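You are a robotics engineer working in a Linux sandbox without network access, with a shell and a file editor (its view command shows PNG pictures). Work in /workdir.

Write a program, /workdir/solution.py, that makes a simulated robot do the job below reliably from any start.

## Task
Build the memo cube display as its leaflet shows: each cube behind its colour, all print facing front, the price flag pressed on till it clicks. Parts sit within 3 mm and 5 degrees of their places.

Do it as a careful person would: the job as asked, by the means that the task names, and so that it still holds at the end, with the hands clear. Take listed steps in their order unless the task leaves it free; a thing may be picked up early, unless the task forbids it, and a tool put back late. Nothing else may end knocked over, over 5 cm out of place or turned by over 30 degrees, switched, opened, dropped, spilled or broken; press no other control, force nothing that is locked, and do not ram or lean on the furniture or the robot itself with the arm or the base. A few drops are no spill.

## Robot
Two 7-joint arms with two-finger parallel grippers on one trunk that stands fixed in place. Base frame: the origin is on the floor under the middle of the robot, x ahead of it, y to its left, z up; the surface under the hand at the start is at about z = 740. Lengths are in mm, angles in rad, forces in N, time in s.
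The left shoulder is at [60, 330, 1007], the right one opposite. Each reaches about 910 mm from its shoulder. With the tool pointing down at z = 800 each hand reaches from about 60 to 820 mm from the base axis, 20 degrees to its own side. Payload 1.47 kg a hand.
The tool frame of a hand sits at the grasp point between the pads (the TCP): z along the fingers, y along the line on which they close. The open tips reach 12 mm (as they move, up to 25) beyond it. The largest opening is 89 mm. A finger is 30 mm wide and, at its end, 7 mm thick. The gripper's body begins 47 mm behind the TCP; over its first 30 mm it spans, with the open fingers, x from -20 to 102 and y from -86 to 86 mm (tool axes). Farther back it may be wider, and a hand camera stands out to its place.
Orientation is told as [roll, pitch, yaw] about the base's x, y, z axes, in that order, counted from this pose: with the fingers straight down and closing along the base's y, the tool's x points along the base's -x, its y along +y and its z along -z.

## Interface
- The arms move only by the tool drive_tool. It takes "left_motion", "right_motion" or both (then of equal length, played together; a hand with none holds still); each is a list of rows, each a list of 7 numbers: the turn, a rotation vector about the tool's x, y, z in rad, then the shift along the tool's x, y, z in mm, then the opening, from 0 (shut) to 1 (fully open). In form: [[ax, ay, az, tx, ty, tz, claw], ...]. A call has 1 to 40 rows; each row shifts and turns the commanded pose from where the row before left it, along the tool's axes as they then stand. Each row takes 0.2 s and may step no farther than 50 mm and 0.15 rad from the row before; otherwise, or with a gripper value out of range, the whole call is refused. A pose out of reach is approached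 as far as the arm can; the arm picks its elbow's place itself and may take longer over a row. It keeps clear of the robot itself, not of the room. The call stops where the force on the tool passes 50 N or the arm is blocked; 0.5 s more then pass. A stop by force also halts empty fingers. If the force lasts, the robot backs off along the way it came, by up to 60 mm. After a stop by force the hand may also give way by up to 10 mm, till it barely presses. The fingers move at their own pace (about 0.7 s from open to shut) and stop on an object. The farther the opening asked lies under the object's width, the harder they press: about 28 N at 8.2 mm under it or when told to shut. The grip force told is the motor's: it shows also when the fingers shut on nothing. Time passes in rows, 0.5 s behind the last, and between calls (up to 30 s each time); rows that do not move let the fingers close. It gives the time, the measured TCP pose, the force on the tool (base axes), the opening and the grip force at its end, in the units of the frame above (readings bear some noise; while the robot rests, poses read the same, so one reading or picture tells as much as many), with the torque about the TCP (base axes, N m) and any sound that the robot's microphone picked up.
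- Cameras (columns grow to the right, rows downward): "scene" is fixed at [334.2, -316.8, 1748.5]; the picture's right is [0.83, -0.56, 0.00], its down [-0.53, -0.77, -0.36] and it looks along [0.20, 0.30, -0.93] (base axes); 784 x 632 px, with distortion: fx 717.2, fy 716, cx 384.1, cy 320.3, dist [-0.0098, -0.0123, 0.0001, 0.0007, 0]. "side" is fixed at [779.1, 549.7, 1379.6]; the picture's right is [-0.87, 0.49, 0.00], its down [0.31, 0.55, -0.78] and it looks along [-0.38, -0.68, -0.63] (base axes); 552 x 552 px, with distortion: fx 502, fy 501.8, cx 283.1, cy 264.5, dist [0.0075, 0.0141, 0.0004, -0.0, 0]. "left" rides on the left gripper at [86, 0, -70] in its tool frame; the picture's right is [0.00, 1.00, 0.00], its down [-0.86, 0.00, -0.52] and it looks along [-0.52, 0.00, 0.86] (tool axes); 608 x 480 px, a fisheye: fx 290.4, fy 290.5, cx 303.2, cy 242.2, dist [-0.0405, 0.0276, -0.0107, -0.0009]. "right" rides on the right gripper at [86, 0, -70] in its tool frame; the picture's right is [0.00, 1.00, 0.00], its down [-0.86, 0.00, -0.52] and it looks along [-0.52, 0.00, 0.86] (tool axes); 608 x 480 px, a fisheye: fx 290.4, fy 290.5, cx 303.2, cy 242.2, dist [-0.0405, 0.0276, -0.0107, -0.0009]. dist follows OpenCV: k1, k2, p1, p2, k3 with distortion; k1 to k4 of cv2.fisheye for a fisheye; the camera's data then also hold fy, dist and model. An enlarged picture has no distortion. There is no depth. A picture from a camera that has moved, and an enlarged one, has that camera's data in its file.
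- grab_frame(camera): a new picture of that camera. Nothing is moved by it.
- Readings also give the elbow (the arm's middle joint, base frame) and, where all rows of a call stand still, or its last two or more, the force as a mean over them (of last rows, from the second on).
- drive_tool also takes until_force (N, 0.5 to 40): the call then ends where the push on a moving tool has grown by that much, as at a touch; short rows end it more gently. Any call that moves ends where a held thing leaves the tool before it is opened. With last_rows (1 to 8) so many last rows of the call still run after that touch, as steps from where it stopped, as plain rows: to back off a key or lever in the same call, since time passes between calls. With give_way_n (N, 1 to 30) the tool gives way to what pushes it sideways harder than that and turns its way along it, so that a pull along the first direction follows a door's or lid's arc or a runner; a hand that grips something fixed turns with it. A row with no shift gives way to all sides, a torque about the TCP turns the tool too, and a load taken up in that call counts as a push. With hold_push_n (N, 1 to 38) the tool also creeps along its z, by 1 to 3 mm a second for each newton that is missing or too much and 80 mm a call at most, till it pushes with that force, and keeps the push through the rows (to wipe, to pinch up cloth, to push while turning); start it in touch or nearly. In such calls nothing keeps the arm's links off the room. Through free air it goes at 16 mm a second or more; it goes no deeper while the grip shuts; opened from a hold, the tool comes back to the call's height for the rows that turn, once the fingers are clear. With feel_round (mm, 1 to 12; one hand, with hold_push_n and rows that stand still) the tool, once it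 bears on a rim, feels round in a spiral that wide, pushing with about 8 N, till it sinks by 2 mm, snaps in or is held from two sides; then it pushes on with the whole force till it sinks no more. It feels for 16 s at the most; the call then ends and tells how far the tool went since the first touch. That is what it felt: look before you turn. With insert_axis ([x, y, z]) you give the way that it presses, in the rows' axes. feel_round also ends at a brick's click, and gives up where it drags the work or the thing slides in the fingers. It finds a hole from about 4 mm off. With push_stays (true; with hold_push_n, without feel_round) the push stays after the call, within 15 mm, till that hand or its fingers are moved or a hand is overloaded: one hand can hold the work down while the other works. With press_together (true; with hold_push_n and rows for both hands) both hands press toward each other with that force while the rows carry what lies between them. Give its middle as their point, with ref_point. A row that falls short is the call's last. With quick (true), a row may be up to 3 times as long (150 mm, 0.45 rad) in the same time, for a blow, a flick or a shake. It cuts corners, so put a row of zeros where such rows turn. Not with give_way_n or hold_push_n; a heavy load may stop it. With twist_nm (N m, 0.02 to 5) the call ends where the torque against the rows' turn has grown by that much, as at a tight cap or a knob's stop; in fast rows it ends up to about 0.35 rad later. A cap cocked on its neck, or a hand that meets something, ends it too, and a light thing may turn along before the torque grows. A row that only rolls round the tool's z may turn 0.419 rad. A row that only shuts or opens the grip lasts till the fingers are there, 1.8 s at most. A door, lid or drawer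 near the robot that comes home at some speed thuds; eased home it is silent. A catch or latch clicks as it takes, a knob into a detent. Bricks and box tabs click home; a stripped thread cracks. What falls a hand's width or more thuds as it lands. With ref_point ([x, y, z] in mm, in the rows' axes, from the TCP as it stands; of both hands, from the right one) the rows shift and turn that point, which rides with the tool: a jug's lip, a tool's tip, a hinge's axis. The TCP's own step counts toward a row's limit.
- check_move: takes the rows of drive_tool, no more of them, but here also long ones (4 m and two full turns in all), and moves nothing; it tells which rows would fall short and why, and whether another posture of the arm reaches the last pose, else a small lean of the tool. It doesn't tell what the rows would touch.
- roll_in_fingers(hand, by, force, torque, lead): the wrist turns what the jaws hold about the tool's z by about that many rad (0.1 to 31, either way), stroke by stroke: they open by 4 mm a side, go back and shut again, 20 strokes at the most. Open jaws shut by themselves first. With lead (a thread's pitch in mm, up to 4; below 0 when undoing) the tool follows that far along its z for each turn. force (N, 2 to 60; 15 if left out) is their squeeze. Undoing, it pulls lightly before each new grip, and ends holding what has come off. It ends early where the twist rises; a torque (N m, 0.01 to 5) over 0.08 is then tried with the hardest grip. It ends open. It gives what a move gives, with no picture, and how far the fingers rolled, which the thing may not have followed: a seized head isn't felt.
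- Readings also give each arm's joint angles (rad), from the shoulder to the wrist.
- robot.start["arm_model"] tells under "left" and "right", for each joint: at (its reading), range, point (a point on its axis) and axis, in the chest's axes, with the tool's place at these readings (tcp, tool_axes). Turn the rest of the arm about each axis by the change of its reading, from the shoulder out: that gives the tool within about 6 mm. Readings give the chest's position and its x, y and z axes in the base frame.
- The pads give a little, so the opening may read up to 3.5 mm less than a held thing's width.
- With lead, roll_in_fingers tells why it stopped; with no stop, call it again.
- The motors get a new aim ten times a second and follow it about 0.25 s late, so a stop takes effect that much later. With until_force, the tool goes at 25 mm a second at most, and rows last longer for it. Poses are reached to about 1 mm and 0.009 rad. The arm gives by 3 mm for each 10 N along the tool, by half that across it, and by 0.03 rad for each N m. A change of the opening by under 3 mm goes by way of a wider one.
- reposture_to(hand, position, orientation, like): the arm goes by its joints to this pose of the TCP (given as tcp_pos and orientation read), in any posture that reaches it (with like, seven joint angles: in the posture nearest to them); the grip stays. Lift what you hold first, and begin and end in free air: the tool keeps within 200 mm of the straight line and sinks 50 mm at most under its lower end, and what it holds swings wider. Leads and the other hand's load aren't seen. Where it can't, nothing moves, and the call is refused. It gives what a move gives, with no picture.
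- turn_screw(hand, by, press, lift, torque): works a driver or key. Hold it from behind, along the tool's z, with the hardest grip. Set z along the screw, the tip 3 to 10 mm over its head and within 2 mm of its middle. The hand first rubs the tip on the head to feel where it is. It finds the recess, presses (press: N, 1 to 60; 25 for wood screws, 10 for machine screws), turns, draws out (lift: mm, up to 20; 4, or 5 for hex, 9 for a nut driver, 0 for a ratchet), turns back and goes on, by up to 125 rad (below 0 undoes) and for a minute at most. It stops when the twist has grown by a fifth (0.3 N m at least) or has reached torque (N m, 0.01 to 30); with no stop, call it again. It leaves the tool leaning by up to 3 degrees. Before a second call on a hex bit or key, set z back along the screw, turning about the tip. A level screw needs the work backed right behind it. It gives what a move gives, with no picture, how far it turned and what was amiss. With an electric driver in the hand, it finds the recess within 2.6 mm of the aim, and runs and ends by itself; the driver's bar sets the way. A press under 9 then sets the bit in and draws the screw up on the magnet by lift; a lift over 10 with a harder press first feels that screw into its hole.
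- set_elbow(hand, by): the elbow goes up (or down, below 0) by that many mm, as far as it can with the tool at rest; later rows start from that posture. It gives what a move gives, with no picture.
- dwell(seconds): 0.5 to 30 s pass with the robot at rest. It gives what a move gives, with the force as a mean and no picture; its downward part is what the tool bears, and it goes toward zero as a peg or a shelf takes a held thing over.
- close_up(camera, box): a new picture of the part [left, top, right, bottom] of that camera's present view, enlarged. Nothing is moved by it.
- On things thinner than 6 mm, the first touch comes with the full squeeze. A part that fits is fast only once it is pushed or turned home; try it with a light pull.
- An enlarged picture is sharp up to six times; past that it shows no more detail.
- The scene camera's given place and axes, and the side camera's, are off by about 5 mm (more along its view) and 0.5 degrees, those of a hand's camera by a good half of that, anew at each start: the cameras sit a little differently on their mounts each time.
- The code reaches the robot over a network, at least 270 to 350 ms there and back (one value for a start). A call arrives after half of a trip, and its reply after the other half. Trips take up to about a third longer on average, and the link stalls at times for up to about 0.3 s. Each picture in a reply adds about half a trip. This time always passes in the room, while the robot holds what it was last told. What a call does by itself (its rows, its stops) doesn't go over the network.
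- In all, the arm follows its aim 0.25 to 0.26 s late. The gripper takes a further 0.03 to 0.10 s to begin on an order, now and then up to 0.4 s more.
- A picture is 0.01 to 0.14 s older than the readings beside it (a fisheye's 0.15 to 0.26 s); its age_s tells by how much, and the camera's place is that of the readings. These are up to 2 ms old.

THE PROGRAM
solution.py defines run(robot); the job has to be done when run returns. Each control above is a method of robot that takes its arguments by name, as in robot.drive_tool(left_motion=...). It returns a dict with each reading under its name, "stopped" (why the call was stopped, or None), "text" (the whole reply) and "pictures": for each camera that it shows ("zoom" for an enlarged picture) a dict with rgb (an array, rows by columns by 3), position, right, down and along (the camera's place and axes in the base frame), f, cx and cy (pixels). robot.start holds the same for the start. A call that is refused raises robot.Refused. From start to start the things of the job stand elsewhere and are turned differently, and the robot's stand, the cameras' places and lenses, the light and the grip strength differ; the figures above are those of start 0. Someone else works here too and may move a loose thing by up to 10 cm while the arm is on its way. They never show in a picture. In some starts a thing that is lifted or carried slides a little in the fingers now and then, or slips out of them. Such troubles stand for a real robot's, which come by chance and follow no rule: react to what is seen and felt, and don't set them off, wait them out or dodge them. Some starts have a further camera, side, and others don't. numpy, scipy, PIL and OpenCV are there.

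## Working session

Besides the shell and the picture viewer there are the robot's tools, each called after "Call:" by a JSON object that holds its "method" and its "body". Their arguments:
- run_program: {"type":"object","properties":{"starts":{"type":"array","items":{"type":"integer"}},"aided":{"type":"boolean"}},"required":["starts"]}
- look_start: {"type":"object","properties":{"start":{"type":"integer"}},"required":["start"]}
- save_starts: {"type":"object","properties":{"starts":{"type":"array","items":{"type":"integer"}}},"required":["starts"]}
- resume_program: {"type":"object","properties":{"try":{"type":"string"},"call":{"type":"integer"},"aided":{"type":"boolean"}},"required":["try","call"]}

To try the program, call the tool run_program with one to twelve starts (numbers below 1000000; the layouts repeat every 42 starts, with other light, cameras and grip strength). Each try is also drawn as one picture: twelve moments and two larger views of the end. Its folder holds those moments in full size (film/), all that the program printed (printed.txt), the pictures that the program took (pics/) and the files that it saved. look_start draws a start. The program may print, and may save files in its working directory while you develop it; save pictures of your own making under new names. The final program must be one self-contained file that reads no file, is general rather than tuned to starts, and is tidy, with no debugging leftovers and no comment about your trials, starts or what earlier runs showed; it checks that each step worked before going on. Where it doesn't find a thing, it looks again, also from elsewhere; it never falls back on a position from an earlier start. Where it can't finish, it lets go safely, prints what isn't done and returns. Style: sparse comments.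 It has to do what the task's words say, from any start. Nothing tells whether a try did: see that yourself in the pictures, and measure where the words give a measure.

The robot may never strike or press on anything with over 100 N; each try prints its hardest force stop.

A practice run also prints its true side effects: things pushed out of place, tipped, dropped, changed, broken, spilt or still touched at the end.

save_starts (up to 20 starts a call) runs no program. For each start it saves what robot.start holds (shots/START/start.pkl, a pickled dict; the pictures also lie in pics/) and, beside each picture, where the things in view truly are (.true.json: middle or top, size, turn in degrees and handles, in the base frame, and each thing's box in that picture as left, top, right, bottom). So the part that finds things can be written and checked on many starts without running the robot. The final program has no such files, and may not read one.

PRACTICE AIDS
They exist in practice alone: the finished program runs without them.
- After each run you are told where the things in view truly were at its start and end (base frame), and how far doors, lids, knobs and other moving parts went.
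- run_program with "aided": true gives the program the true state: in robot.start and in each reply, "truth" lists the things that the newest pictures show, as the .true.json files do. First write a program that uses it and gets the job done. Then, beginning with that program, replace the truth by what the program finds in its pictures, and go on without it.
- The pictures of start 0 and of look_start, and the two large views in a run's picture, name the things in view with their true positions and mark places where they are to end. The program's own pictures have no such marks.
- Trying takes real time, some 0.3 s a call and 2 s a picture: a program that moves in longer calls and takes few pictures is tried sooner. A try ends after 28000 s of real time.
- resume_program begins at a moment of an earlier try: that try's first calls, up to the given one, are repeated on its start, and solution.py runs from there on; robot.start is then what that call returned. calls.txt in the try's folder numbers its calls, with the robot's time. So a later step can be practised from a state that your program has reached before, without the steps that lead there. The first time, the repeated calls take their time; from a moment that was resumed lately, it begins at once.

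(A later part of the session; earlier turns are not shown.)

```bash
cd /workdir && ls && cat src/10_geom.py && cat src/20_view.py
```

```text
dev
out
pics
runs
shots
solution.py
src
start0
"""Builds the memo cube display: dividers, fence, cubes, header board, price flag."""
import contextlib
import functools
import itertools

import cv2
import numpy as np
from scipy.spatial import ConvexHull
from scipy.spatial.transform import Rotation

PI = np.pi
UP = np.array([0.0, 0.0, 1.0])


# ---------------------------------------------------------------- poses

def pose(at=(0, 0, 0), turn=(0, 0, 0)):
    T = np.eye(4)
    T[:3, :3] = Rotation.from_rotvec(turn).as_matrix()
    T[:3, 3] = at
    return T


def shift(x=0.0, y=0.0, z=0.0):
    return pose((x, y, z))


def turn(x=0.0, y=0.0, z=0.0):
    return pose(turn=(x, y, z))


def inv(T):
    out = np.eye(4)
    out[:3, :3] = T[:3, :3].T
    out[:3, 3] = -T[:3, :3].T @ T[:3, 3]
    return out


def apply(T, points):
    return np.asarray(points, float) @ T[:3, :3].T + T[:3, 3]


def rotvec(T):
    return Rotation.from_matrix(T[:3, :3]).as_rotvec()


def yaw_of(T):
    return np.arctan2(T[1, 0], T[0, 0])


def norm(v):
    return np.linalg.norm(v, axis=-1)


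def unit(v):
    return v / np.maximum(norm(v), 1e-9)[..., None]


def wrap(angle):
    return (angle + PI) % (2 * PI) - PI


def grid(*axes):
    return np.stack(np.meshgrid(*axes, indexing='ij'), -1).astype(float)


def apart(A, B):
    """Distance and angle between two poses."""
    D = inv(A) @ B
    return norm(D[:3, 3]), norm(rotvec(D))


# ---------------------------------------------------------------- shapes

def box(x0, x1, y0, y1, z0, z1):
    return np.array(list(itertools.product((x0, x1), (y0, y1), (z0, z1))), float)


def slab(outline, half=1.5):
    """A plate in the x-z plane; a third number gives a corner's own half thickness."""
    return np.array([(p[0], side * (p[2] if len(p) > 2 else half), p[1])
                     for p in outline for side in (-1, 1)], float)


class Shape:
    """A union of convex pieces, with sample points on its edges and faces."""

    def __init__(self, name, pieces, colours=(), step=2.0):
        self.name, self.pieces, self.colours = name, pieces, colours
        self.corners = np.vstack(pieces)
        self.low, self.high = self.corners.min(0), self.corners.max(0)
        self.middle, self.radius = (self.low + self.high) / 2, norm(self.high - self.low) / 2
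        hulls = [ConvexHull(p) for p in pieces]
        planes = [np.unique(h.equations.round(6), axis=0) for h in hulls]
        self.planes = np.vstack(planes)
        self.first = np.cumsum([0] + [len(p) for p in planes[:-1]])
        edges = np.vstack([self._edge_samples(h, step) for h in hulls])
        edges = edges[(self.depths(edges[:, :3]) < 0.1).sum(1) == 1]
        self.points, self.tangents, self.normal_a, self.normal_b = np.split(edges, 4, axis=1)
        self.sharp = (self.normal_a * self.normal_b).sum(1) < 0.6
        faces = np.vstack([self._face_samples(h, 2.5 * step) for h in hulls])
        faces = faces[self.depths(faces[:, :3] + 0.2 * faces[:, 3:]).min(1) > 0]
        self.skin, self.skin_normals = faces[:, :3], faces[:, 3:]

    @staticmethod
    def _edge_samples(hull, step):
        rows = []
        for i, corners in enumerate(hull.simplices):
            for k, j in enumerate(hull.neighbors[i]):
                a, b = hull.equations[i, :3], hull.equations[j, :3]
                if j > i and a @ b < 0.999:
                    p, q = hull.points[np.delete(corners, k)]
                    n = max(1, round(norm(q - p) / step))
                    rows += [[*(p + (q - p) * (m + 0.5) / n), *unit(q - p), *a, *b] for m in range(n)]
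        return np.array(rows)

    @staticmethod
    def _face_samples(hull, step):
        rows, rng = [], np.random.default_rng(0)
        for corners, plane in zip(hull.points[hull.simplices], hull.equations):
            area = norm(np.cross(corners[1] - corners[0], corners[2] - corners[0])) / 2
            for weights in rng.dirichlet((1, 1, 1), int(area / step ** 2 + rng.random())):
                rows.append([*(weights @ corners), *plane[:3]])
        return np.array(rows).reshape(-1, 6)

    def depths(self, points):
        """How far each point lies outside each piece (negative inside)."""
        return np.maximum.reduceat(points @ self.planes[:, :3].T + self.planes[:, 3], self.first, axis=1)

    def hides(self, points, eye, grow=-0.05):
        """Which points this shape hides from the eye; both in the shape's frame."""
        normals = self.planes[:, :3].astype(np.float32)
        start = points.astype(np.float32) @ normals.T + np.float32(self.planes[:, 3] - grow)
        change = np.float32(normals @ eye + self.planes[:, 3] - grow) - start
        at = -start / np.where(np.abs(change) < 1e-6, 1e-6, change)
        enter = np.maximum.reduceat(np.where(change < -1e-6, at, 0), self.first, axis=1)
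        leave = np.minimum.reduceat(np.where(change < -1e-6, 1, at), self.first, axis=1)
        return (np.maximum(enter, 0) < np.minimum(leave, 1)).any(1)


# Each part's frame: origin under its middle, x to the right and y to the back as seen from its front.
TABLE = 740.0
PITCH, FLOOR, RIM, SLOT_FLOOR = 55.55, 11.0, 35.0, 8.0
FENCE_Y, BACK_Y, HEADER_Y, SLOT_Y = -37.5, 16.6, 42.45, (-46.8, 24.0)
TAB_X, HEADER_TOP = 66.0, 115.0


def make_base():
    end, wall, front, back, foot = 118.5, 109.85, -52.0, 52.5, 3.0
    pieces = [box(-end, end, front, back, foot, SLOT_FLOOR), box(-wall, wall, front, SLOT_Y[0], SLOT_FLOOR, FLOOR),
              box(-wall, wall, SLOT_Y[1], HEADER_Y - 2, SLOT_FLOOR, RIM),
              box(-wall, wall, HEADER_Y + 2, back, SLOT_FLOOR, RIM)]
    sides = [-wall, -PITCH - 2, -PITCH + 2, -2, 2, PITCH - 2, PITCH + 2, wall]
    for x0, x1 in zip(sides[::2], sides[1::2]):
        pieces += [box(x0, x1, SLOT_Y[0], BACK_Y, SLOT_FLOOR, FLOOR), box(x0, x1, BACK_Y, SLOT_Y[1], SLOT_FLOOR, RIM)]
    for side in (-1, 1):
        pieces += [box(side * wall, side * end, front, FENCE_Y - 2, SLOT_FLOOR, RIM),
                   box(side * wall, side * end, FENCE_Y + 2, back, SLOT_FLOOR, RIM),
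                   box(side * 114.2, side * end, FENCE_Y - 2, FENCE_Y + 2, SLOT_FLOOR, RIM),
                   box(side * 100.5, side * wall, HEADER_Y - 2, HEADER_Y + 2, SLOT_FLOOR, RIM)]
    return Shape('base', pieces, ('white', 'grey'), 3.0)


def make_divider():
    """Its x runs from the back end to the notched front end."""
    return Shape('divider', [
        slab([(-33.7, 0, 0.6), (33.7, 0, 0.6), (35, 2), (35, 15), (-35, 15), (-35, 2)]),
        slab([(-35, 15), (24.5, 15), (24.5, 29), (22.5, 33), (-35, 33)]),
        slab([(28.5, 15), (35, 15), (35, 33), (30.5, 33), (28.5, 29)])], ('dark', 'grey'), 1.5)


def make_fence():
    sides = [-113.5, -PITCH - 2, -PITCH + 2, -2, 2, PITCH - 2, PITCH + 2, 113.5]
    pieces = [box(-113.5, 113.5, -1.5, 1.5, 12, 24)]
    for x0, x1 in zip(sides[::2], sides[1::2]):
        pieces.append(slab([(x0 + 1.6, 0), (x1 - 1.6, 0), (x1, 3), (x1, 12), (x0, 12), (x0, 3)]))
    return Shape('fence', pieces, ('dark', 'grey'))


def make_header():
    return Shape('header', [
        slab([(-98.5, 0, 0.6), (98.5, 0, 0.6), (100, 2), (100, HEADER_TOP), (-100, HEADER_TOP), (-100, 2)]),
        slab([(TAB_X + x, HEADER_TOP + z) for x, z in
              [(-10, 0), (10, 0), (10, 7.5), (8.5, 10), (-8.5, 10), (-10, 7.5)]])], ('teal',), 2.5)


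def make_flag():
    angles = np.linspace(-1.16, PI + 1.16, 24)
    return Shape('flag', [box(-16, 16, -9, 9, 0, 18),
                          slab([(24 * np.cos(a), 40 + 24 * np.sin(a)) for a in angles])], ('orange',), 1.5)


BASE, DIVIDER, FENCE, HEADER, FLAG = make_base(), make_divider(), make_fence(), make_header(), make_flag()
COLOURS = ('yellow', 'blue', 'green', 'pink')
CUBES = {c: Shape(c + ' cube', [box(-25.5, 25.5, -25.5, 25.5, 0, 50)], (c,)) for c in COLOURS}
# The piece of its holder that hides a plate's foot, in the plate's frame.
HOLDERS = {shape: Shape('holder', [box(-half, half, side * 2, side * 19, -6, top) for side in (-1, 1)], step=6.0)
           for shape, half, top in ((DIVIDER, 27.5, 10), (FENCE, 85, 12), (HEADER, 85, 12))}
BAYS = (-83.45, -27.8, 27.8, 83.45)

# Where a part shows which way it faces: the notch, the patches, the lettering, the label's bold line.
MARKS = {DIVIDER: grid(np.arange(21, 32, 0.4), [-1.6, 1.6], range(22, 27)),
         FENCE: grid(range(-108, 109, 2), [-1.6], [15, 17, 19]),
         HEADER: grid(range(-70, 71, 2), [-1.6], range(82, 104, 3)),
         FLAG: grid(np.arange(-15, 15, 0.7), [-1.6], range(34, 47)),
         **{cube: grid(np.arange(-15, 15, 0.4), np.arange(2, 7, 0.5), [50.1]) for cube in CUBES.values()}}
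MARKS = {shape: points.reshape(-1, 3) for shape, points in MARKS.items()}


def fingertip(width):
    """How far the tips reach beyond the TCP at this opening."""
    return np.sqrt(55.0 ** 2 - (width / 2 - 8.5) ** 2) - 29.6


@functools.lru_cache(None)
def hand_shape(width):
    """The gripper in its tool frame; the pads come first, the hand camera last."""
    tip, gap = fingertip(width), width / 2
    swing = gap * 0.8
    pads, links = [], []
    for side in (-1, 1):
        pads.append(box(-16, 16, side * gap, side * (gap + 6), tip - 42, tip))
        links += [box(-8.5, 8.5, side * (gap + 6), side * (gap + 13), tip - 44, tip - 8),
                  np.array([(x, side * y, z) for x in (-12, 12) for y, z in
                            [(gap + 1, tip - 42), (gap + 14, tip - 36), (gap + 23, tip - 51), (53 + swing, tip - 57 - swing / 3),
                             (53 + swing, tip - 66 - swing / 3), (45, -85), (8, -60)]])]
    body = [np.vstack([box(-20, 22, -53, 53, -47, -47), box(-22, 37, -53, 53, -125, -125)]),
            box(-46, -20, -20, 20, -118, -78), box(-45, 45, -45, 45, -290, -125),
            np.vstack([box(72, 102, -15, 15, -90, -58), box(25, 35, -6, 6, -118, -106)])]
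    return Shape('hand', pads + links + body, step=2.5)


@functools.lru_cache(None)
def fingers_shape(width):
    """The gripper as its own camera sees it."""
    return Shape('fingers', hand_shape(width).pieces[:7], step=20.0)


# ---------------------------------------------------------------- pictures

# Against the table's wood: log red/green, log blue/green, and the range of the log brightness.
TINTS = {'wood': [(0, 0, -0.5, 0.4), (0.07, -0.08, -0.8, 0.2), (-0.06, 0.08, 0, 0.4)],
         'white': [(-0.22, 0.3, 0.2, 1.2)],
         'grey': [(-0.22, 0.3, -0.3, 0)],
         'dark': [(-0.2, 0.27, -3, -0.5), (-0.1, 0.13, -3, -0.8)],
         'yellow': [(-0.16, -0.33, -0.4, 0.6), (-0.17, -0.12, 0.25, 0.8)],
         'blue': [(-0.55, 0.41, -0.2, 0.7)],
         'green': [(-0.39, 0.03, -0.3, 0.7)],
         'pink': [(0.22, 0.31, -0.3, 0.7), (0.02, 0.31, 0.4, 0.9)],
         'orange': [(0.45, -0.25, -0.9, 0.4), (0.3, -0.02, -0.6, 0.5), (0.5, -0.55, -0.9, 0.2)],
         'teal': [(-0.8, 0.26, -1.4, 0.1), (-0.5, 0.22, -1.2, -0.3)],
         'other': [(-0.6, 1.1, -1.5, 0.3), (1.0, 0.3, -1.5, 0.2), (0.6, 0.25, -1.5, -0.1), (-0.9, -0.3, -1.5, 0)]}


class Camera:
    """What a camera's pictures share: the lens, the correction of its place and how the wood looks."""

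    def __init__(self, name, picture):
        self.name, self.lens, self.mount = name, picture, np.eye(4)
        view = View(picture, self)
        table = grid(range(300, 760, 12), range(-460, 300, 12), [TABLE]).reshape(-1, 3)
        self.wood = np.median(np.log(sample(view.smooth(1), view.project(table[view.sees(table)])) + 4), axis=0)


class View:
    def __init__(self, picture, camera):
        self.camera = camera
        self.rgb = np.asarray(picture['rgb'])
        self.height, self.width = self.rgb.shape[:2]
        self.stated = np.eye(4)
        axes = np.column_stack([picture['right'], picture['down'], picture['along']])
        self.stated[:3, :3] = Rotation.from_matrix(axes).as_matrix()
        self.stated[:3, 3] = picture['position']
        self.focal = np.array([picture['f'], picture.get('fy', picture['f'])], float)
        self.centre = np.array([picture['cx'], picture['cy']], float)
        self.model, self.dist = picture.get('model'), np.array(picture.get('dist', ()), float)
        self.blockers = []
        self._smooth = {}

    @property
    def pose(self):
        return self.stated @ self.camera.mount

    @property
    def eye(self):
        return self.pose[:3, 3]

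    def pixels(self, local):
        side = np.maximum(norm(local[..., :2]), 1e-9)[..., None]
        if self.model == 'fisheye':
            angle = np.arctan2(side, local[..., 2:])
            flat = local[..., :2] / side * angle * np.polyval([*self.dist[::-1], 1], np.minimum(angle, 1.4) ** 2)
        else:
            flat = local[..., :2] / np.maximum(local[..., 2:], 1e-3)
            if self.model:
                r2 = np.minimum((flat ** 2).sum(-1, keepdims=True), 1.5)
                flat = flat * (1 + self.dist[0] * r2 + self.dist[1] * r2 ** 2)
        return flat * self.focal + self.centre

    def project(self, points):
        return self.pixels(apply(inv(self.pose), points))

    def rays(self, pixels):
        flat = (np.asarray(pixels, float) - self.centre) / self.focal
        size = np.maximum(norm(flat), 1e-9)[..., None]
        ideal = size.copy()
        if self.model:
            terms = [*self.dist[::-1], 1] if self.model == 'fisheye' else [self.dist[1], self.dist[0], 1]
            for _ in range(5):
                ideal = size / np.polyval(terms, np.minimum(ideal, 1.4) ** 2)
        angle = ideal if self.model == 'fisheye' else np.arctan(ideal)
        return np.concatenate([flat / size * np.sin(angle), np.cos(angle)], -1) @ self.pose[:3, :3].T

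    def on_level(self, pixels, z):
        rays = self.rays(pixels)
        return self.eye + rays * ((z - self.eye[2]) / np.minimum(rays[..., 2], -1e-3))[..., None]

    def inside(self, pixels, margin=3):
        ok = ((pixels >= margin) & (pixels < np.array([self.width, self.height]) - 1 - margin)).all(-1)
        if self.model == 'fisheye':
            ok &= norm((pixels - self.centre) / self.focal) < 1.0
        return ok

    def scale(self, point):
        """Pixels to the millimetre at that point."""
        across = self.pose[:3, 0]
        return norm(self.project(point + across) - self.project(point))

    def smooth(self, sigma):
        sigma = round(2 * sigma) / 2
        if sigma not in self._smooth:
            self._smooth[sigma] = cv2.GaussianBlur(self.rgb.astype(np.float32), (0, 0), sigma)
        return self._smooth[sigma]

    def tints(self):
        d = np.log(self.smooth(1) + 4) - self.camera.wood
        red, blue, light = d[..., 0] - d[..., 1], d[..., 2] - d[..., 1], d.mean(-1)
        return np.argmin([np.min([(red - r) ** 2 + (blue - b) ** 2 + 0.3 * (light - light.clip(low, high)) ** 2
                                  for r, b, low, high in kinds], axis=0) for kinds in TINTS.values()], axis=0)

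    def shows(self, colours, points):
        """How far each point lies on one of these colours, 0 to 1."""
        mask = np.isin(self.tints, [list(TINTS).index(c) for c in colours])
        return sample(mask.astype(np.float32), self.project(points))

    def sees(self, points, others=(), margin=-0.05):
        """Which points lie in the picture and are hidden neither by a hand nor by the other things."""
        ok, sight = self.inside(self.project(points)), unit(points - self.eye)
        for shape, T, grow in self.blockers + [(s, T, margin) for s, T in others]:
            toward = apply(T, shape.middle) - self.eye
            near = ok & (norm(np.cross(sight, toward)) < shape.radius + 2 * grow)
            if near.any():
                ok[near] = ~shape.hides(apply(inv(T), points[near]), apply(inv(T), self.eye), grow)
        return ok


def sample(image, pixels):
    flat = np.asarray(pixels, np.float32).reshape(-1, 2)
    rows = -(-len(flat) // 1024)
    grid = np.zeros((rows * 1024, 2), np.float32)
    grid[:len(flat)] = flat
    out = cv2.remap(image, grid.reshape(rows, 1024, 2), None, cv2.INTER_LINEAR, borderMode=cv2.BORDER_REPLICATE)
    return out.reshape(rows * 1024, *image.shape[2:])[:len(flat)].reshape(*np.shape(pixels)[:-1], *image.shape[2:])


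class Outline:
    """The edges of a posed shape that one view shows."""

    def __init__(self, view, shape, T, others=()):
        self.view = view
        sight = unit(apply(inv(T), view.eye) - shape.points)
        a, b = (shape.normal_a * sight).sum(1), (shape.normal_b * sight).sum(1)
        rim = a * b <= 0
        ok = (rim | shape.sharp) & (np.maximum(a, b) > 0.02) & (np.abs((shape.tangents * sight).sum(1)) < 0.97)
        ok[ok] = view.sees(apply(T, shape.points[ok]), [(shape, T), *others])
        self.points, self.rim, self.count = shape.points[ok], rim[ok], int(ok.sum())
        world = apply(T, self.points)
        self.pixels = view.project(world)
        self.along = unit(view.project(world + 0.1 * shape.tangents[ok] @ T[:3, :3].T) - self.pixels)
        self.across = self.along[:, ::-1] * [1, -1]
        outward = view.project(world + 0.1 * (shape.normal_a + shape.normal_b)[ok] @ T[:3, :3].T) - self.pixels
        self.across *= np.where((outward * self.across).sum(1) < 0, -1, 1)[:, None]
        self.scale = view.scale(apply(T, shape.middle))

    def strength(self, offsets, sigma):
        """How strong an edge the picture has at these offsets across each sample."""
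        at = self.pixels[:, None] + offsets[:, None] * self.across[:, None]
        image, step = self.view.smooth(sigma), 0.8 * sigma * self.across[:, None]
        slope = sum(sample(image, at + step + t * self.along[:, None]) - sample(image, at - step + t * self.along[:, None])
                    for t in (-2, 0, 2))
        level = sample(self.view.smooth(5), self.pixels).mean(-1) + 20
        return np.sqrt((slope ** 2).mean(-1)) / (3 * level[:, None])

    def match(self, reach):
        """For each sample, the offset (px) to the likeliest edge within reach (mm), and its weight."""
        reach = max(reach * self.scale, 2.0)
        offsets = np.arange(-np.ceil(reach) - 1, np.ceil(reach) + 1.1, 0.5)
        g = self.strength(offsets, 1.0)
        left, mid, right = g[:, :-2], g[:, 1:-1], g[:, 2:]
        merit = np.where((mid >= left) & (mid > right) & (mid > 0.025),
                         mid / (mid + 0.15) * np.exp(-(offsets[1:-1] / reach) ** 2), 0)
        rows, best = np.arange(self.count), merit.argmax(1)
        l, m, r = left[rows, best], mid[rows, best], right[rows, best]
        found = offsets[1:-1][best] + 0.25 * (l - r) / np.minimum(l - 2 * m + r, -1e-6)
        valid = merit[rows, best] > 0
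        return np.where(valid, found, 0), valid * m / (m + 0.08)


def nudge(values):
    """A small motion: three shifts in mm, three turns in hundredths of a radian."""
    return pose(values[:3], np.asarray(values[3:]) / 100)


def slopes(outline, place, count):
    """How the samples move across their edges (px) with each number that `place` takes."""
    at = [outline.view.pixels(apply(place(step), outline.points)) for step in np.eye(count + 1, count) * 0.01]
    return np.array([((p - at[-1]) * outline.across).sum(1) / 0.01 for p in at[:-1]]).T


def search(shape, T, views, span, others=(), frame=None):
    """The pose within +-span (a nudge in `frame`, at most three of it free) that best meets the pictures' edges."""
    frame = T if frame is None else frame
    held = inv(frame) @ T
    outlines = [o for o in (Outline(v, shape, T, others) for v in views) if o.count > 10]
    if not outlines:
        return T
    lever = norm(apply(held, shape.corners)).max() / 100
    fine = max(0.7, 1 / max(o.scale for o in outlines), max(span[:3]) / 14)
    steps = [np.linspace(-s, s, 2 * min(14, int(np.ceil(s * (lever if i > 2 else 1) / fine))) + 1)
             for i, s in enumerate(span)]
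    tries = grid(*steps).reshape(-1, 6).astype(np.float32)
    score = np.zeros(len(tries))
    for o in outlines:
        some = slice(None, None, 1 + o.count // 350)
        J = slopes(o, lambda x: inv(o.view.pose) @ frame @ nudge(x) @ held, 6)[some].astype(np.float32)
        moves = np.rint(J @ tries.T).astype(int)
        most = min(np.abs(moves).max(), 300)
        g = o.strength(np.arange(-most, most + 1.0), float(np.clip(0.45 * fine * o.scale, 1, 3)))[some]
        g = g / (g + 0.2)
        score += np.take_along_axis(g, np.clip(moves + most, 0, 2 * most), 1).sum(0) * some.step
    score *= 1 - 0.03 * ((tries / np.maximum(span, 1e-6)) ** 2).sum(1)
    return frame @ nudge(tries[score.argmax()]) @ held


def fit(shape, T, views, slack, others=(), frame=None, reach=2.0, cameras=()):
    """Fits the shape's edges; slack is the spread allowed to each number of a nudge in `frame`.

    The mounts of the named cameras are fitted along. Returns the pose and the share of its edges that were found.
    """
    frame = T if frame is None else frame
    held = inv(frame) @ T
    before = [c.mount for c in cameras]
    stiffness = np.diag(1 / np.maximum([*slack, *[4, 4, 4, 0.8, 0.8, 0.8] * len(cameras)], 1e-3) ** 2)
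    x, support = np.zeros(len(stiffness)), 0.0

    def mount(camera, x):
        if camera not in cameras:
            return camera.mount
        i = cameras.index(camera)
        return before[i] @ nudge(x[6 + 6 * i:12 + 6 * i])

    for now in np.geomspace(reach, 0.7, 5 if reach <= 2 else 9):
        rows = []
        for view in views:
            o = Outline(view, shape, T, others)
            if o.count > 5:
                J = slopes(o, lambda d: inv(view.stated @ mount(view.camera, x + d)) @ frame @ nudge((x + d)[:6]) @ held,
                           len(x))
                rows.append(np.column_stack([J, *o.match(now), np.full((o.count, 2), (o.scale, min(1, 100 / o.count)))]))
        if not rows:
            return T, 0.0
        rows = np.vstack(rows)
        J, (offset, weight, scale, share) = rows[:, :-4], rows[:, -4:].T
        step = np.zeros(len(x))
        for _ in range(5):
            w = share * weight / (1 + ((offset - J @ step) / np.maximum(0.45 * now * scale, 0.8)) ** 2) ** 2
            step = np.linalg.solve((J.T * w) @ J + stiffness, (J.T * w) @ offset - stiffness @ x)
        x += step
        T = frame @ nudge(x[:6]) @ held
        for camera in cameras:
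            camera.mount = mount(camera, x)
        support = np.mean((weight > 0.3) & (np.abs(offset - J @ step) < np.maximum(0.4 * scale, 0.8)))
    return T, support
```

```bash
cd /workdir && cat src/30_find.py && cat src/40_rig.py
```

```text
# ---------------------------------------------------------------- finding things

CELL = 2.0
WORKPLACE = np.array([(230, -620), (860, 520)])


def silhouette(shape, T, eye):
    """The outline that a posed shape covers on the table, as seen from the eye."""
    sight = apply(T, shape.corners) - eye
    flat = eye[:2] + sight[:, :2] * ((TABLE - eye[2]) / np.minimum(sight[:, 2], -40))[:, None]
    return cv2.convexHull(flat.astype(np.float32))[:, 0]


def locate(view, shape, rest, others=(), near=None, radius=130.0):
    """Where the view may show this shape, lying as `rest` up to a turn about the vertical: (score, pose), best first."""
    size = 2 * shape.radius
    low, high = WORKPLACE if near is None else (near[:2] - radius, near[:2] + radius)
    origin = np.floor(low - 1.5 * size)
    table = grid(*[np.arange(a, b + 1.5 * size, CELL) for a, b in zip(origin, high)], [TABLE])[:, :, 0]
    coarse = table[::3, ::3]
    seen = view.sees(coarse.reshape(-1, 3), others, 3.0).reshape(coarse.shape[:2]).astype(np.float32)
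    seen = cv2.erode(cv2.resize(seen, table.shape[1::-1]), np.ones((3, 3)))
    wood = view.shows(['wood'], table)
    beyond = cv2.blur((1 - wood) * view.inside(view.project(table)), (85, 85)) > 0.8
    beyond = cv2.dilate(beyond.astype(np.uint8), np.ones((61, 61))) * (cv2.blur(wood, (25, 25)) < 0.7)
    own = view.shows(shape.colours, table) * seen * (1 - beyond)
    inner = cv2.dilate(0.6 * own + (0.4 - 1.4 * wood) * seen * (1 - beyond), np.ones((2, 2)))
    maps = np.dstack([inner, wood * seen - own + 0.4 * (1 - seen)]).astype(np.float32)
    rest = shift(*-apply(rest, shape.middle) * (1, 1, 0)) @ rest
    gain = 1 - (apply(rest, shape.middle)[2] - TABLE) / (view.eye[2] - TABLE)

    def match(at, yaw, slack):
        T = shift(*at) @ turn(z=yaw) @ rest
        outline = (silhouette(shape, T, view.eye) - origin) / CELL
        first, last = np.floor(outline.min(0)).astype(int) - 5, np.ceil(outline.max(0)).astype(int) + 6
        if (first < slack).any() or (last + slack > maps.shape[:2]).any():
            return -1.0, at, yaw
        mask = np.zeros(last - first, np.uint8)
        cv2.fillConvexPoly(mask, np.rint((outline - first)[:, ::-1] * 16).astype(np.int32), 1, cv2.LINE_8, 4)
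        away = cv2.distanceTransform(1 - mask, cv2.DIST_L2, 3)
        ring = (away > 1.2) & (away < 4)
        template = np.dstack([mask / mask.sum(), ring / ring.sum()]).astype(np.float32) / 2
        window = maps[first[0] - slack:last[0] + slack, first[1] - slack:last[1] + slack]
        _, score, _, (column, row) = cv2.minMaxLoc(cv2.matchTemplate(window, template, cv2.TM_CCORR))
        return score, at + (np.array([row, column]) - slack) * CELL * gain, yaw

    by_wood = cv2.blur(wood * seen, (int(size * 0.6) // 2 + 8,) * 2) > 0.15
    spots = view.eye[:2] + (table[(own > 0.5) & by_wood][:, :2] - view.eye[:2]) * gain
    spots = spots[((spots > low) & (spots < high)).all(1)]
    step = 30 + size / 8
    cells, counts = np.unique(np.rint(spots / step), axis=0, return_counts=True)
    turns = np.linspace(0, PI, int(size / 5), endpoint=False)
    rough = [max((match(cell * step, yaw, int(step / CELL * 0.8)) for yaw in turns), key=lambda m: m[0])
             for cell in cells[counts >= 3]]
    found = []
    for score, at, yaw in sorted(rough, key=lambda m: -m[0])[:12]:
        for span in (turns[1], turns[1] / 3):
            score, at, yaw = max((match(at, yaw + d, 4) for d in np.linspace(-span, span, 7)), key=lambda m: m[0])
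        found.append((score, shift(*at) @ turn(z=yaw) @ rest))
    found.sort(key=lambda f: -f[0])
    return [(score, T) for i, (score, T) in enumerate(found)
            if all(norm(T[:2, 3] - U[:2, 3]) > 22 for _, U in found[:i])]


def colours_at(views, shape, T, points, others):
    """The log colours, against the wood, of these points of a posed shape, from the view that shows most of them."""
    world = apply(T, points)
    seen = [view.sees(world, [(shape, T), *others]) for view in views]
    best = int(np.argmax([s.sum() * (1 + 1e-3 * abs(unit(apply(inv(T), v.eye))[1])) for s, v in zip(seen, views)]))
    view = views[best]
    return np.log(sample(view.smooth(1), view.project(world))[seen[best]] + 4) - view.camera.wood


def facing(shape, T, views, others):
    """The pose turned so that the print (or the notch) lies where the shape has it."""
    cube = shape in CUBES.values()
    tries = [T @ turn(z=angle) for angle in np.arange(0, 2 * PI, PI / 2 if cube else PI)]
    scores = []
    for U in tries:
        seen = colours_at(views, shape, U, MARKS[shape], others)
        if len(seen) < len(MARKS[shape]) / 5:
            scores.append(-9 if cube else 0.2)
        else:
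            scores.append(-seen.max(1).mean() if cube else seen.std(0).max())
    dbg('facing', shape.name, np.round(scores, 2))
    return tries[int(np.argmax(scores))]


def patch_colours(T, views, others):
    """The colours on the fence, from left to right; None if they aren't plain to see."""
    misses = []
    for x in BAYS:
        seen = colours_at(views, FENCE, T, grid(np.arange(x - 14, x + 14), [-1.6], [15, 16.5, 18]).reshape(-1, 3), others)
        if len(seen) < 10:
            return None
        red, green, blue = np.median(seen, axis=0)
        misses.append([np.hypot(red - green - TINTS[c][0][0], blue - green - TINTS[c][0][1]) for c in COLOURS])
    order = min(itertools.permutations(range(4)), key=lambda p: np.choose(p, np.transpose(misses)).sum())
    dbg('patches', order, np.round(np.array(misses, float), 2).tolist())
    return [COLOURS[i] for i in order] if np.choose(order, np.transpose(misses)).mean() < 0.3 else None


class FreeSpace:
    """What the pictures prove of the room between the known things."""

    def __init__(self, views, known):
        self.maps = []
        for view in views:
            spots = view.on_level(grid(range(0, view.height, 3), range(0, view.width, 3))[..., ::-1], TABLE)
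            flat = spots.reshape(-1, 3)
            explained = (view.sees(flat) & ~view.sees(flat, known, 4.0)).reshape(spots.shape[:2]).astype(np.uint8)
            free = cv2.resize(explained, (view.width, view.height), interpolation=cv2.INTER_NEAREST) | (view.tints == 0)
            self.maps.append((view, cv2.distanceTransform(free, cv2.DIST_L2, 3)))

    def room(self, points):
        """The least distance that each point can have from anything unknown."""
        return np.max([sample(away, view.project(points)) * view.inside(view.project(points))
                       * norm(points - view.eye) / view.focal[0] for view, away in self.maps], axis=0)


# ---------------------------------------------------------------- the robot

DOWN = np.diag([-1.0, 1.0, -1.0, 1.0])
OPEN, HIGH = 89.0, 945.0


class Trouble(Exception):
    """A step did not work."""


def tool_at(at, yaw=0.0, lean=0.0):
    """The tool pointing down, its camera looking toward `yaw` and raised by `lean`."""
    return shift(*at) @ turn(z=yaw) @ turn(y=-lean) @ DOWN


def heading(tool):
    return np.arctan2(-tool[0, 1], tool[1, 1])


def raised(T, by):
    return shift(z=by) @ T


def at_least(T, height):
    return raised(T, max(0.0, height - T[2, 3]))


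class Rig:
    """The robot's readings, cameras and arms."""

    def __init__(self, robot):
        self.robot, self.readings = robot, dict(robot.start)
        self.cameras = {name: Camera(name, picture) for name, picture in robot.start['pictures'].items()}
        self.arms = {side: Arm(self, side) for side in ('left', 'right')}

    def call(self, name, **arguments):
        try:
            reply = getattr(self.robot, name)(**arguments)
        except self.robot.Refused as refusal:
            raise Trouble(f'{name} was refused: {refusal}')
        self.readings.update(reply)
        return reply

    def view(self, picture, camera):
        view = View(picture, self.cameras[camera])
        if camera in self.arms:
            view.stated[:3, 3] += self.arms[camera].bias
        for arm in self.arms.values():
            own = arm.side == camera
            shape = (fingers_shape if own else hand_shape)(round(arm.width))
            view.blockers.append((shape, arm.pose, 1.0 if own else 3.0))
        return view

    def look(self, camera):
        return self.view(self.call('grab_frame', camera=camera)['pictures'][camera], camera)

    def zoom(self, camera, points, margin=12.0):
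        """An enlarged picture that holds these points, as far as the camera shows them."""
        blank = View(self.cameras[camera].lens, self.cameras[camera])
        size, reach = np.array([blank.width, blank.height]), np.inf
        if camera in self.arms:
            blank.stated, reach = self.arms[camera].pose @ self.arms[camera].camera, 0.78 * blank.focal[0]
        pixels = np.clip(np.clip(blank.project(points), size / 2 - reach, size / 2 + reach), 0, size)
        half = np.ptp(pixels, axis=0) / 2 + margin * blank.scale(np.mean(points, axis=0))
        half = np.minimum(np.maximum(half, max(half.max() * 0.6, size[0] / 12)), size / 2)
        middle = np.clip((pixels.min(0) + pixels.max(0)) / 2, half, size - half)
        part = [int(v) for v in (*(middle - half), *(middle + half))]
        return self.view(self.call('close_up', camera=camera, box=part)['pictures']['zoom'], camera)


class Arm:
    """One arm; `bias` makes its readings agree with those of the other."""

    def __init__(self, rig, side):
        self.rig, self.side, self.bias = rig, side, np.zeros(3)
        self.sign = 1 if side == 'left' else -1
        self.shoulder = np.array(rig.readings['chest position']) + rig.readings['arm_model'][side]['point'][0]
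        self.camera = inv(self.pose) @ View(rig.cameras[side].lens, None).stated
        self.aim, self.opening = self.pose, OPEN
        self.home = tool_at((300, self.sign * 520, 1080), self.sign * 1.2)

    def reading(self, name):
        return np.array(self.rig.readings[f'{self.side}_{name}'], float)

    @property
    def pose(self):
        T = shift(*self.reading('tcp_pos') + self.bias)
        T[:3, :3] = Rotation.from_euler('xyz', self.reading('orientation')).as_matrix()
        return T @ DOWN

    @property
    def width(self):
        return float(np.clip(self.reading('width'), 0, OPEN))

    def wrist(self, tool):
        return apply(tool, (0, 0, -247)) - self.shoulder

    def spare_reach(self, tool):
        wrist = self.wrist(tool)
        return 645 - np.hypot(norm(wrist[:2]) - 76 * max(-tool[2, 2], 0), wrist[2])

    def within_reach(self, tool):
        """The pose, drawn toward the shoulder as far as it has to be."""
        while self.spare_reach(tool) < 12:
            tool = shift(*unit(self.wrist(tool)[:2]) * -4) @ tool
        return tool

    def last_joint(self, tool):
        """Where the last joint would stand with the tool there, and the tool's turn on the way."""
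        now = self.reading('joint angles')[6]
        forearm = self.wrist(self.aim) + self.shoulder - self.reading('elbow')
        bearings = [np.arctan2(v[1], v[0]) for v in (forearm, self.wrist(tool))]
        swing = wrap(bearings[1] - bearings[0])
        joint = wrap(now + self.sign * (heading(tool) - heading(self.aim) - swing) + 0.1) - 0.1
        return joint, self.sign * (joint - now) + swing

    def drive(self, poses, **options):
        """One call through these poses, a row each; tells why it was stopped, if it was."""
        rows, last = [], self.aim
        for T in poses:
            step, last = inv(last) @ T, T
            rows.append([float(v) for v in (*rotvec(step), *step[:3, 3], np.clip(self.opening / OPEN, 0, 1))])
        stopped = self.rig.call('drive_tool', **{f'{self.side}_motion': rows}, **options)['stopped']
        if stopped and 'until_force' in options:
            way = unit(last[:3, 3] - self.aim[:3, 3])
            last = shift(*way * (way @ (self.pose - last)[:3, 3])) @ last
        elif stopped or 'hold_push_n' in options:
            last = self.pose
        distance, angle = apart(last, self.pose)
        self.aim = self.pose if distance > 4 + 0.3 * norm(self.reading('ft_force')) or angle > 0.05 else last
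        return stopped

    @staticmethod
    def path(start, goal, step, spin=None):
        """Even steps from start to goal; spin is the turn about the vertical on the way."""
        if spin is None:
            spin = wrap(heading(goal) - heading(start))
        rest = rotvec(inv(turn(z=spin) @ start) @ goal)
        way = goal[:3, 3] - start[:3, 3]
        count = max(1, int(np.ceil(max(norm(way) / step, (abs(spin) + norm(rest)) / 0.14))))
        poses = [turn(z=spin * t) @ start @ turn(*(rest * t)) for t in np.arange(1, count + 1) / count]
        for i, T in enumerate(poses):
            T[:3, 3] = start[:3, 3] + way * (i + 1) / count
        return poses

    def follow(self, poses, **options):
        """Drives through the poses; tells whether the tool got to the last."""
        for i in range(0, len(poses), 40):
            if self.drive(poses[i:i + 40], **options):
                return False
        distance, angle = apart(poses[-1], self.pose)
        return distance < 6 and angle < 0.05

    def line(self, goal, step=30.0, **options):
        return self.follow(self.path(self.aim, goal, step), **options)

    def travel(self, goal, height=HIGH):
        """Goes up to that height, over to the goal and down; wide turns are made away from the table's back."""
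        for attempt in range(4):
            if self.aim[2, 3] > height - 80:
                self.raise_elbow()
            joint, spin = self.last_joint(goal)
            if attempt == 2 and abs(joint) > 2.6:
                spin -= self.sign * np.sign(joint) * 2 * PI
            stops = [at_least(T, height) for T in (self.aim, self.aim, goal, goal)]
            if abs(spin) > 0.6:
                stops[1:3] = [shift(x=min(0, 540 - T[0, 3])) @ T for T in stops[1:3]]
            poses, last = [], self.aim
            for i, T in enumerate([*map(self.within_reach, stops), goal]):
                if max(apart(last, T)) > 0.01 or i == 2:
                    poses += self.path(last, T, 45.0, spin if i == 2 else None)
                    last = T
            if self.follow(poses + [goal]):
                dbg('  at', self.side[0], goal[:3, 3].round(), round(joint, 2), self.reading('joint angles'), quiet=True)
                return
            dbg('travel short', self.side, goal[:3, 3].round(), apart(goal, self.pose), round(joint, 2), self.reading('joint angles'), self.rig.readings['stopped'])
        raise Trouble(f'the {self.side} hand did not get to {goal[:3, 3].round()}')

    def park(self):
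        if apart(self.pose, self.home)[0] > 20:
            self.travel(self.home, HIGH + 40)

    def raise_elbow(self):
        """Brings the elbow back over the line from the shoulder to the wrist."""
        aside = unit(np.cross(self.wrist(self.aim), UP)) @ (self.reading('elbow') - self.shoulder)
        if abs(aside) > 70:
            with contextlib.suppress(Trouble):
                self.rig.call('set_elbow', hand=self.side, by=300.0)
                self.aim = self.pose
                dbg('  elbow', round(aside), self.reading('joint angles'), quiet=True)

    def settle(self, goal, points):
        """Moves to the goal so that these points (tool frame) stand over their places."""
        self.follow(self.path(self.aim, goal, 15.0) + [goal])
        for gain in (0.8, 0.5, 0.3):
            want, now = apply(goal, points).mean(0), apply(self.pose, points).mean(0)
            twist = rotvec(goal @ inv(self.pose))
            dbg('  settle', (want - now).round(2), (twist * 1000).round(1), quiet=True)
            if norm(want - now) < 0.8 and norm(twist) < 0.009:
                break
            self.line(pose(now + gain * (want - now), gain * twist) @ shift(*-now) @ self.aim)

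    def grip(self, opening):
        self.opening = opening
        self.drive([self.aim])

    def watching(self, point, yaw, slope, distance):
        """The tool pose whose camera looks at the point, toward `yaw` and down by `slope`."""
        tool = tool_at((0, 0, 0), yaw, np.arctan2(self.camera[2, 2], -self.camera[0, 2]) - slope)
        tool[:3, 3] = point - apply(tool @ self.camera, (0, 0, distance))
        return tool
```

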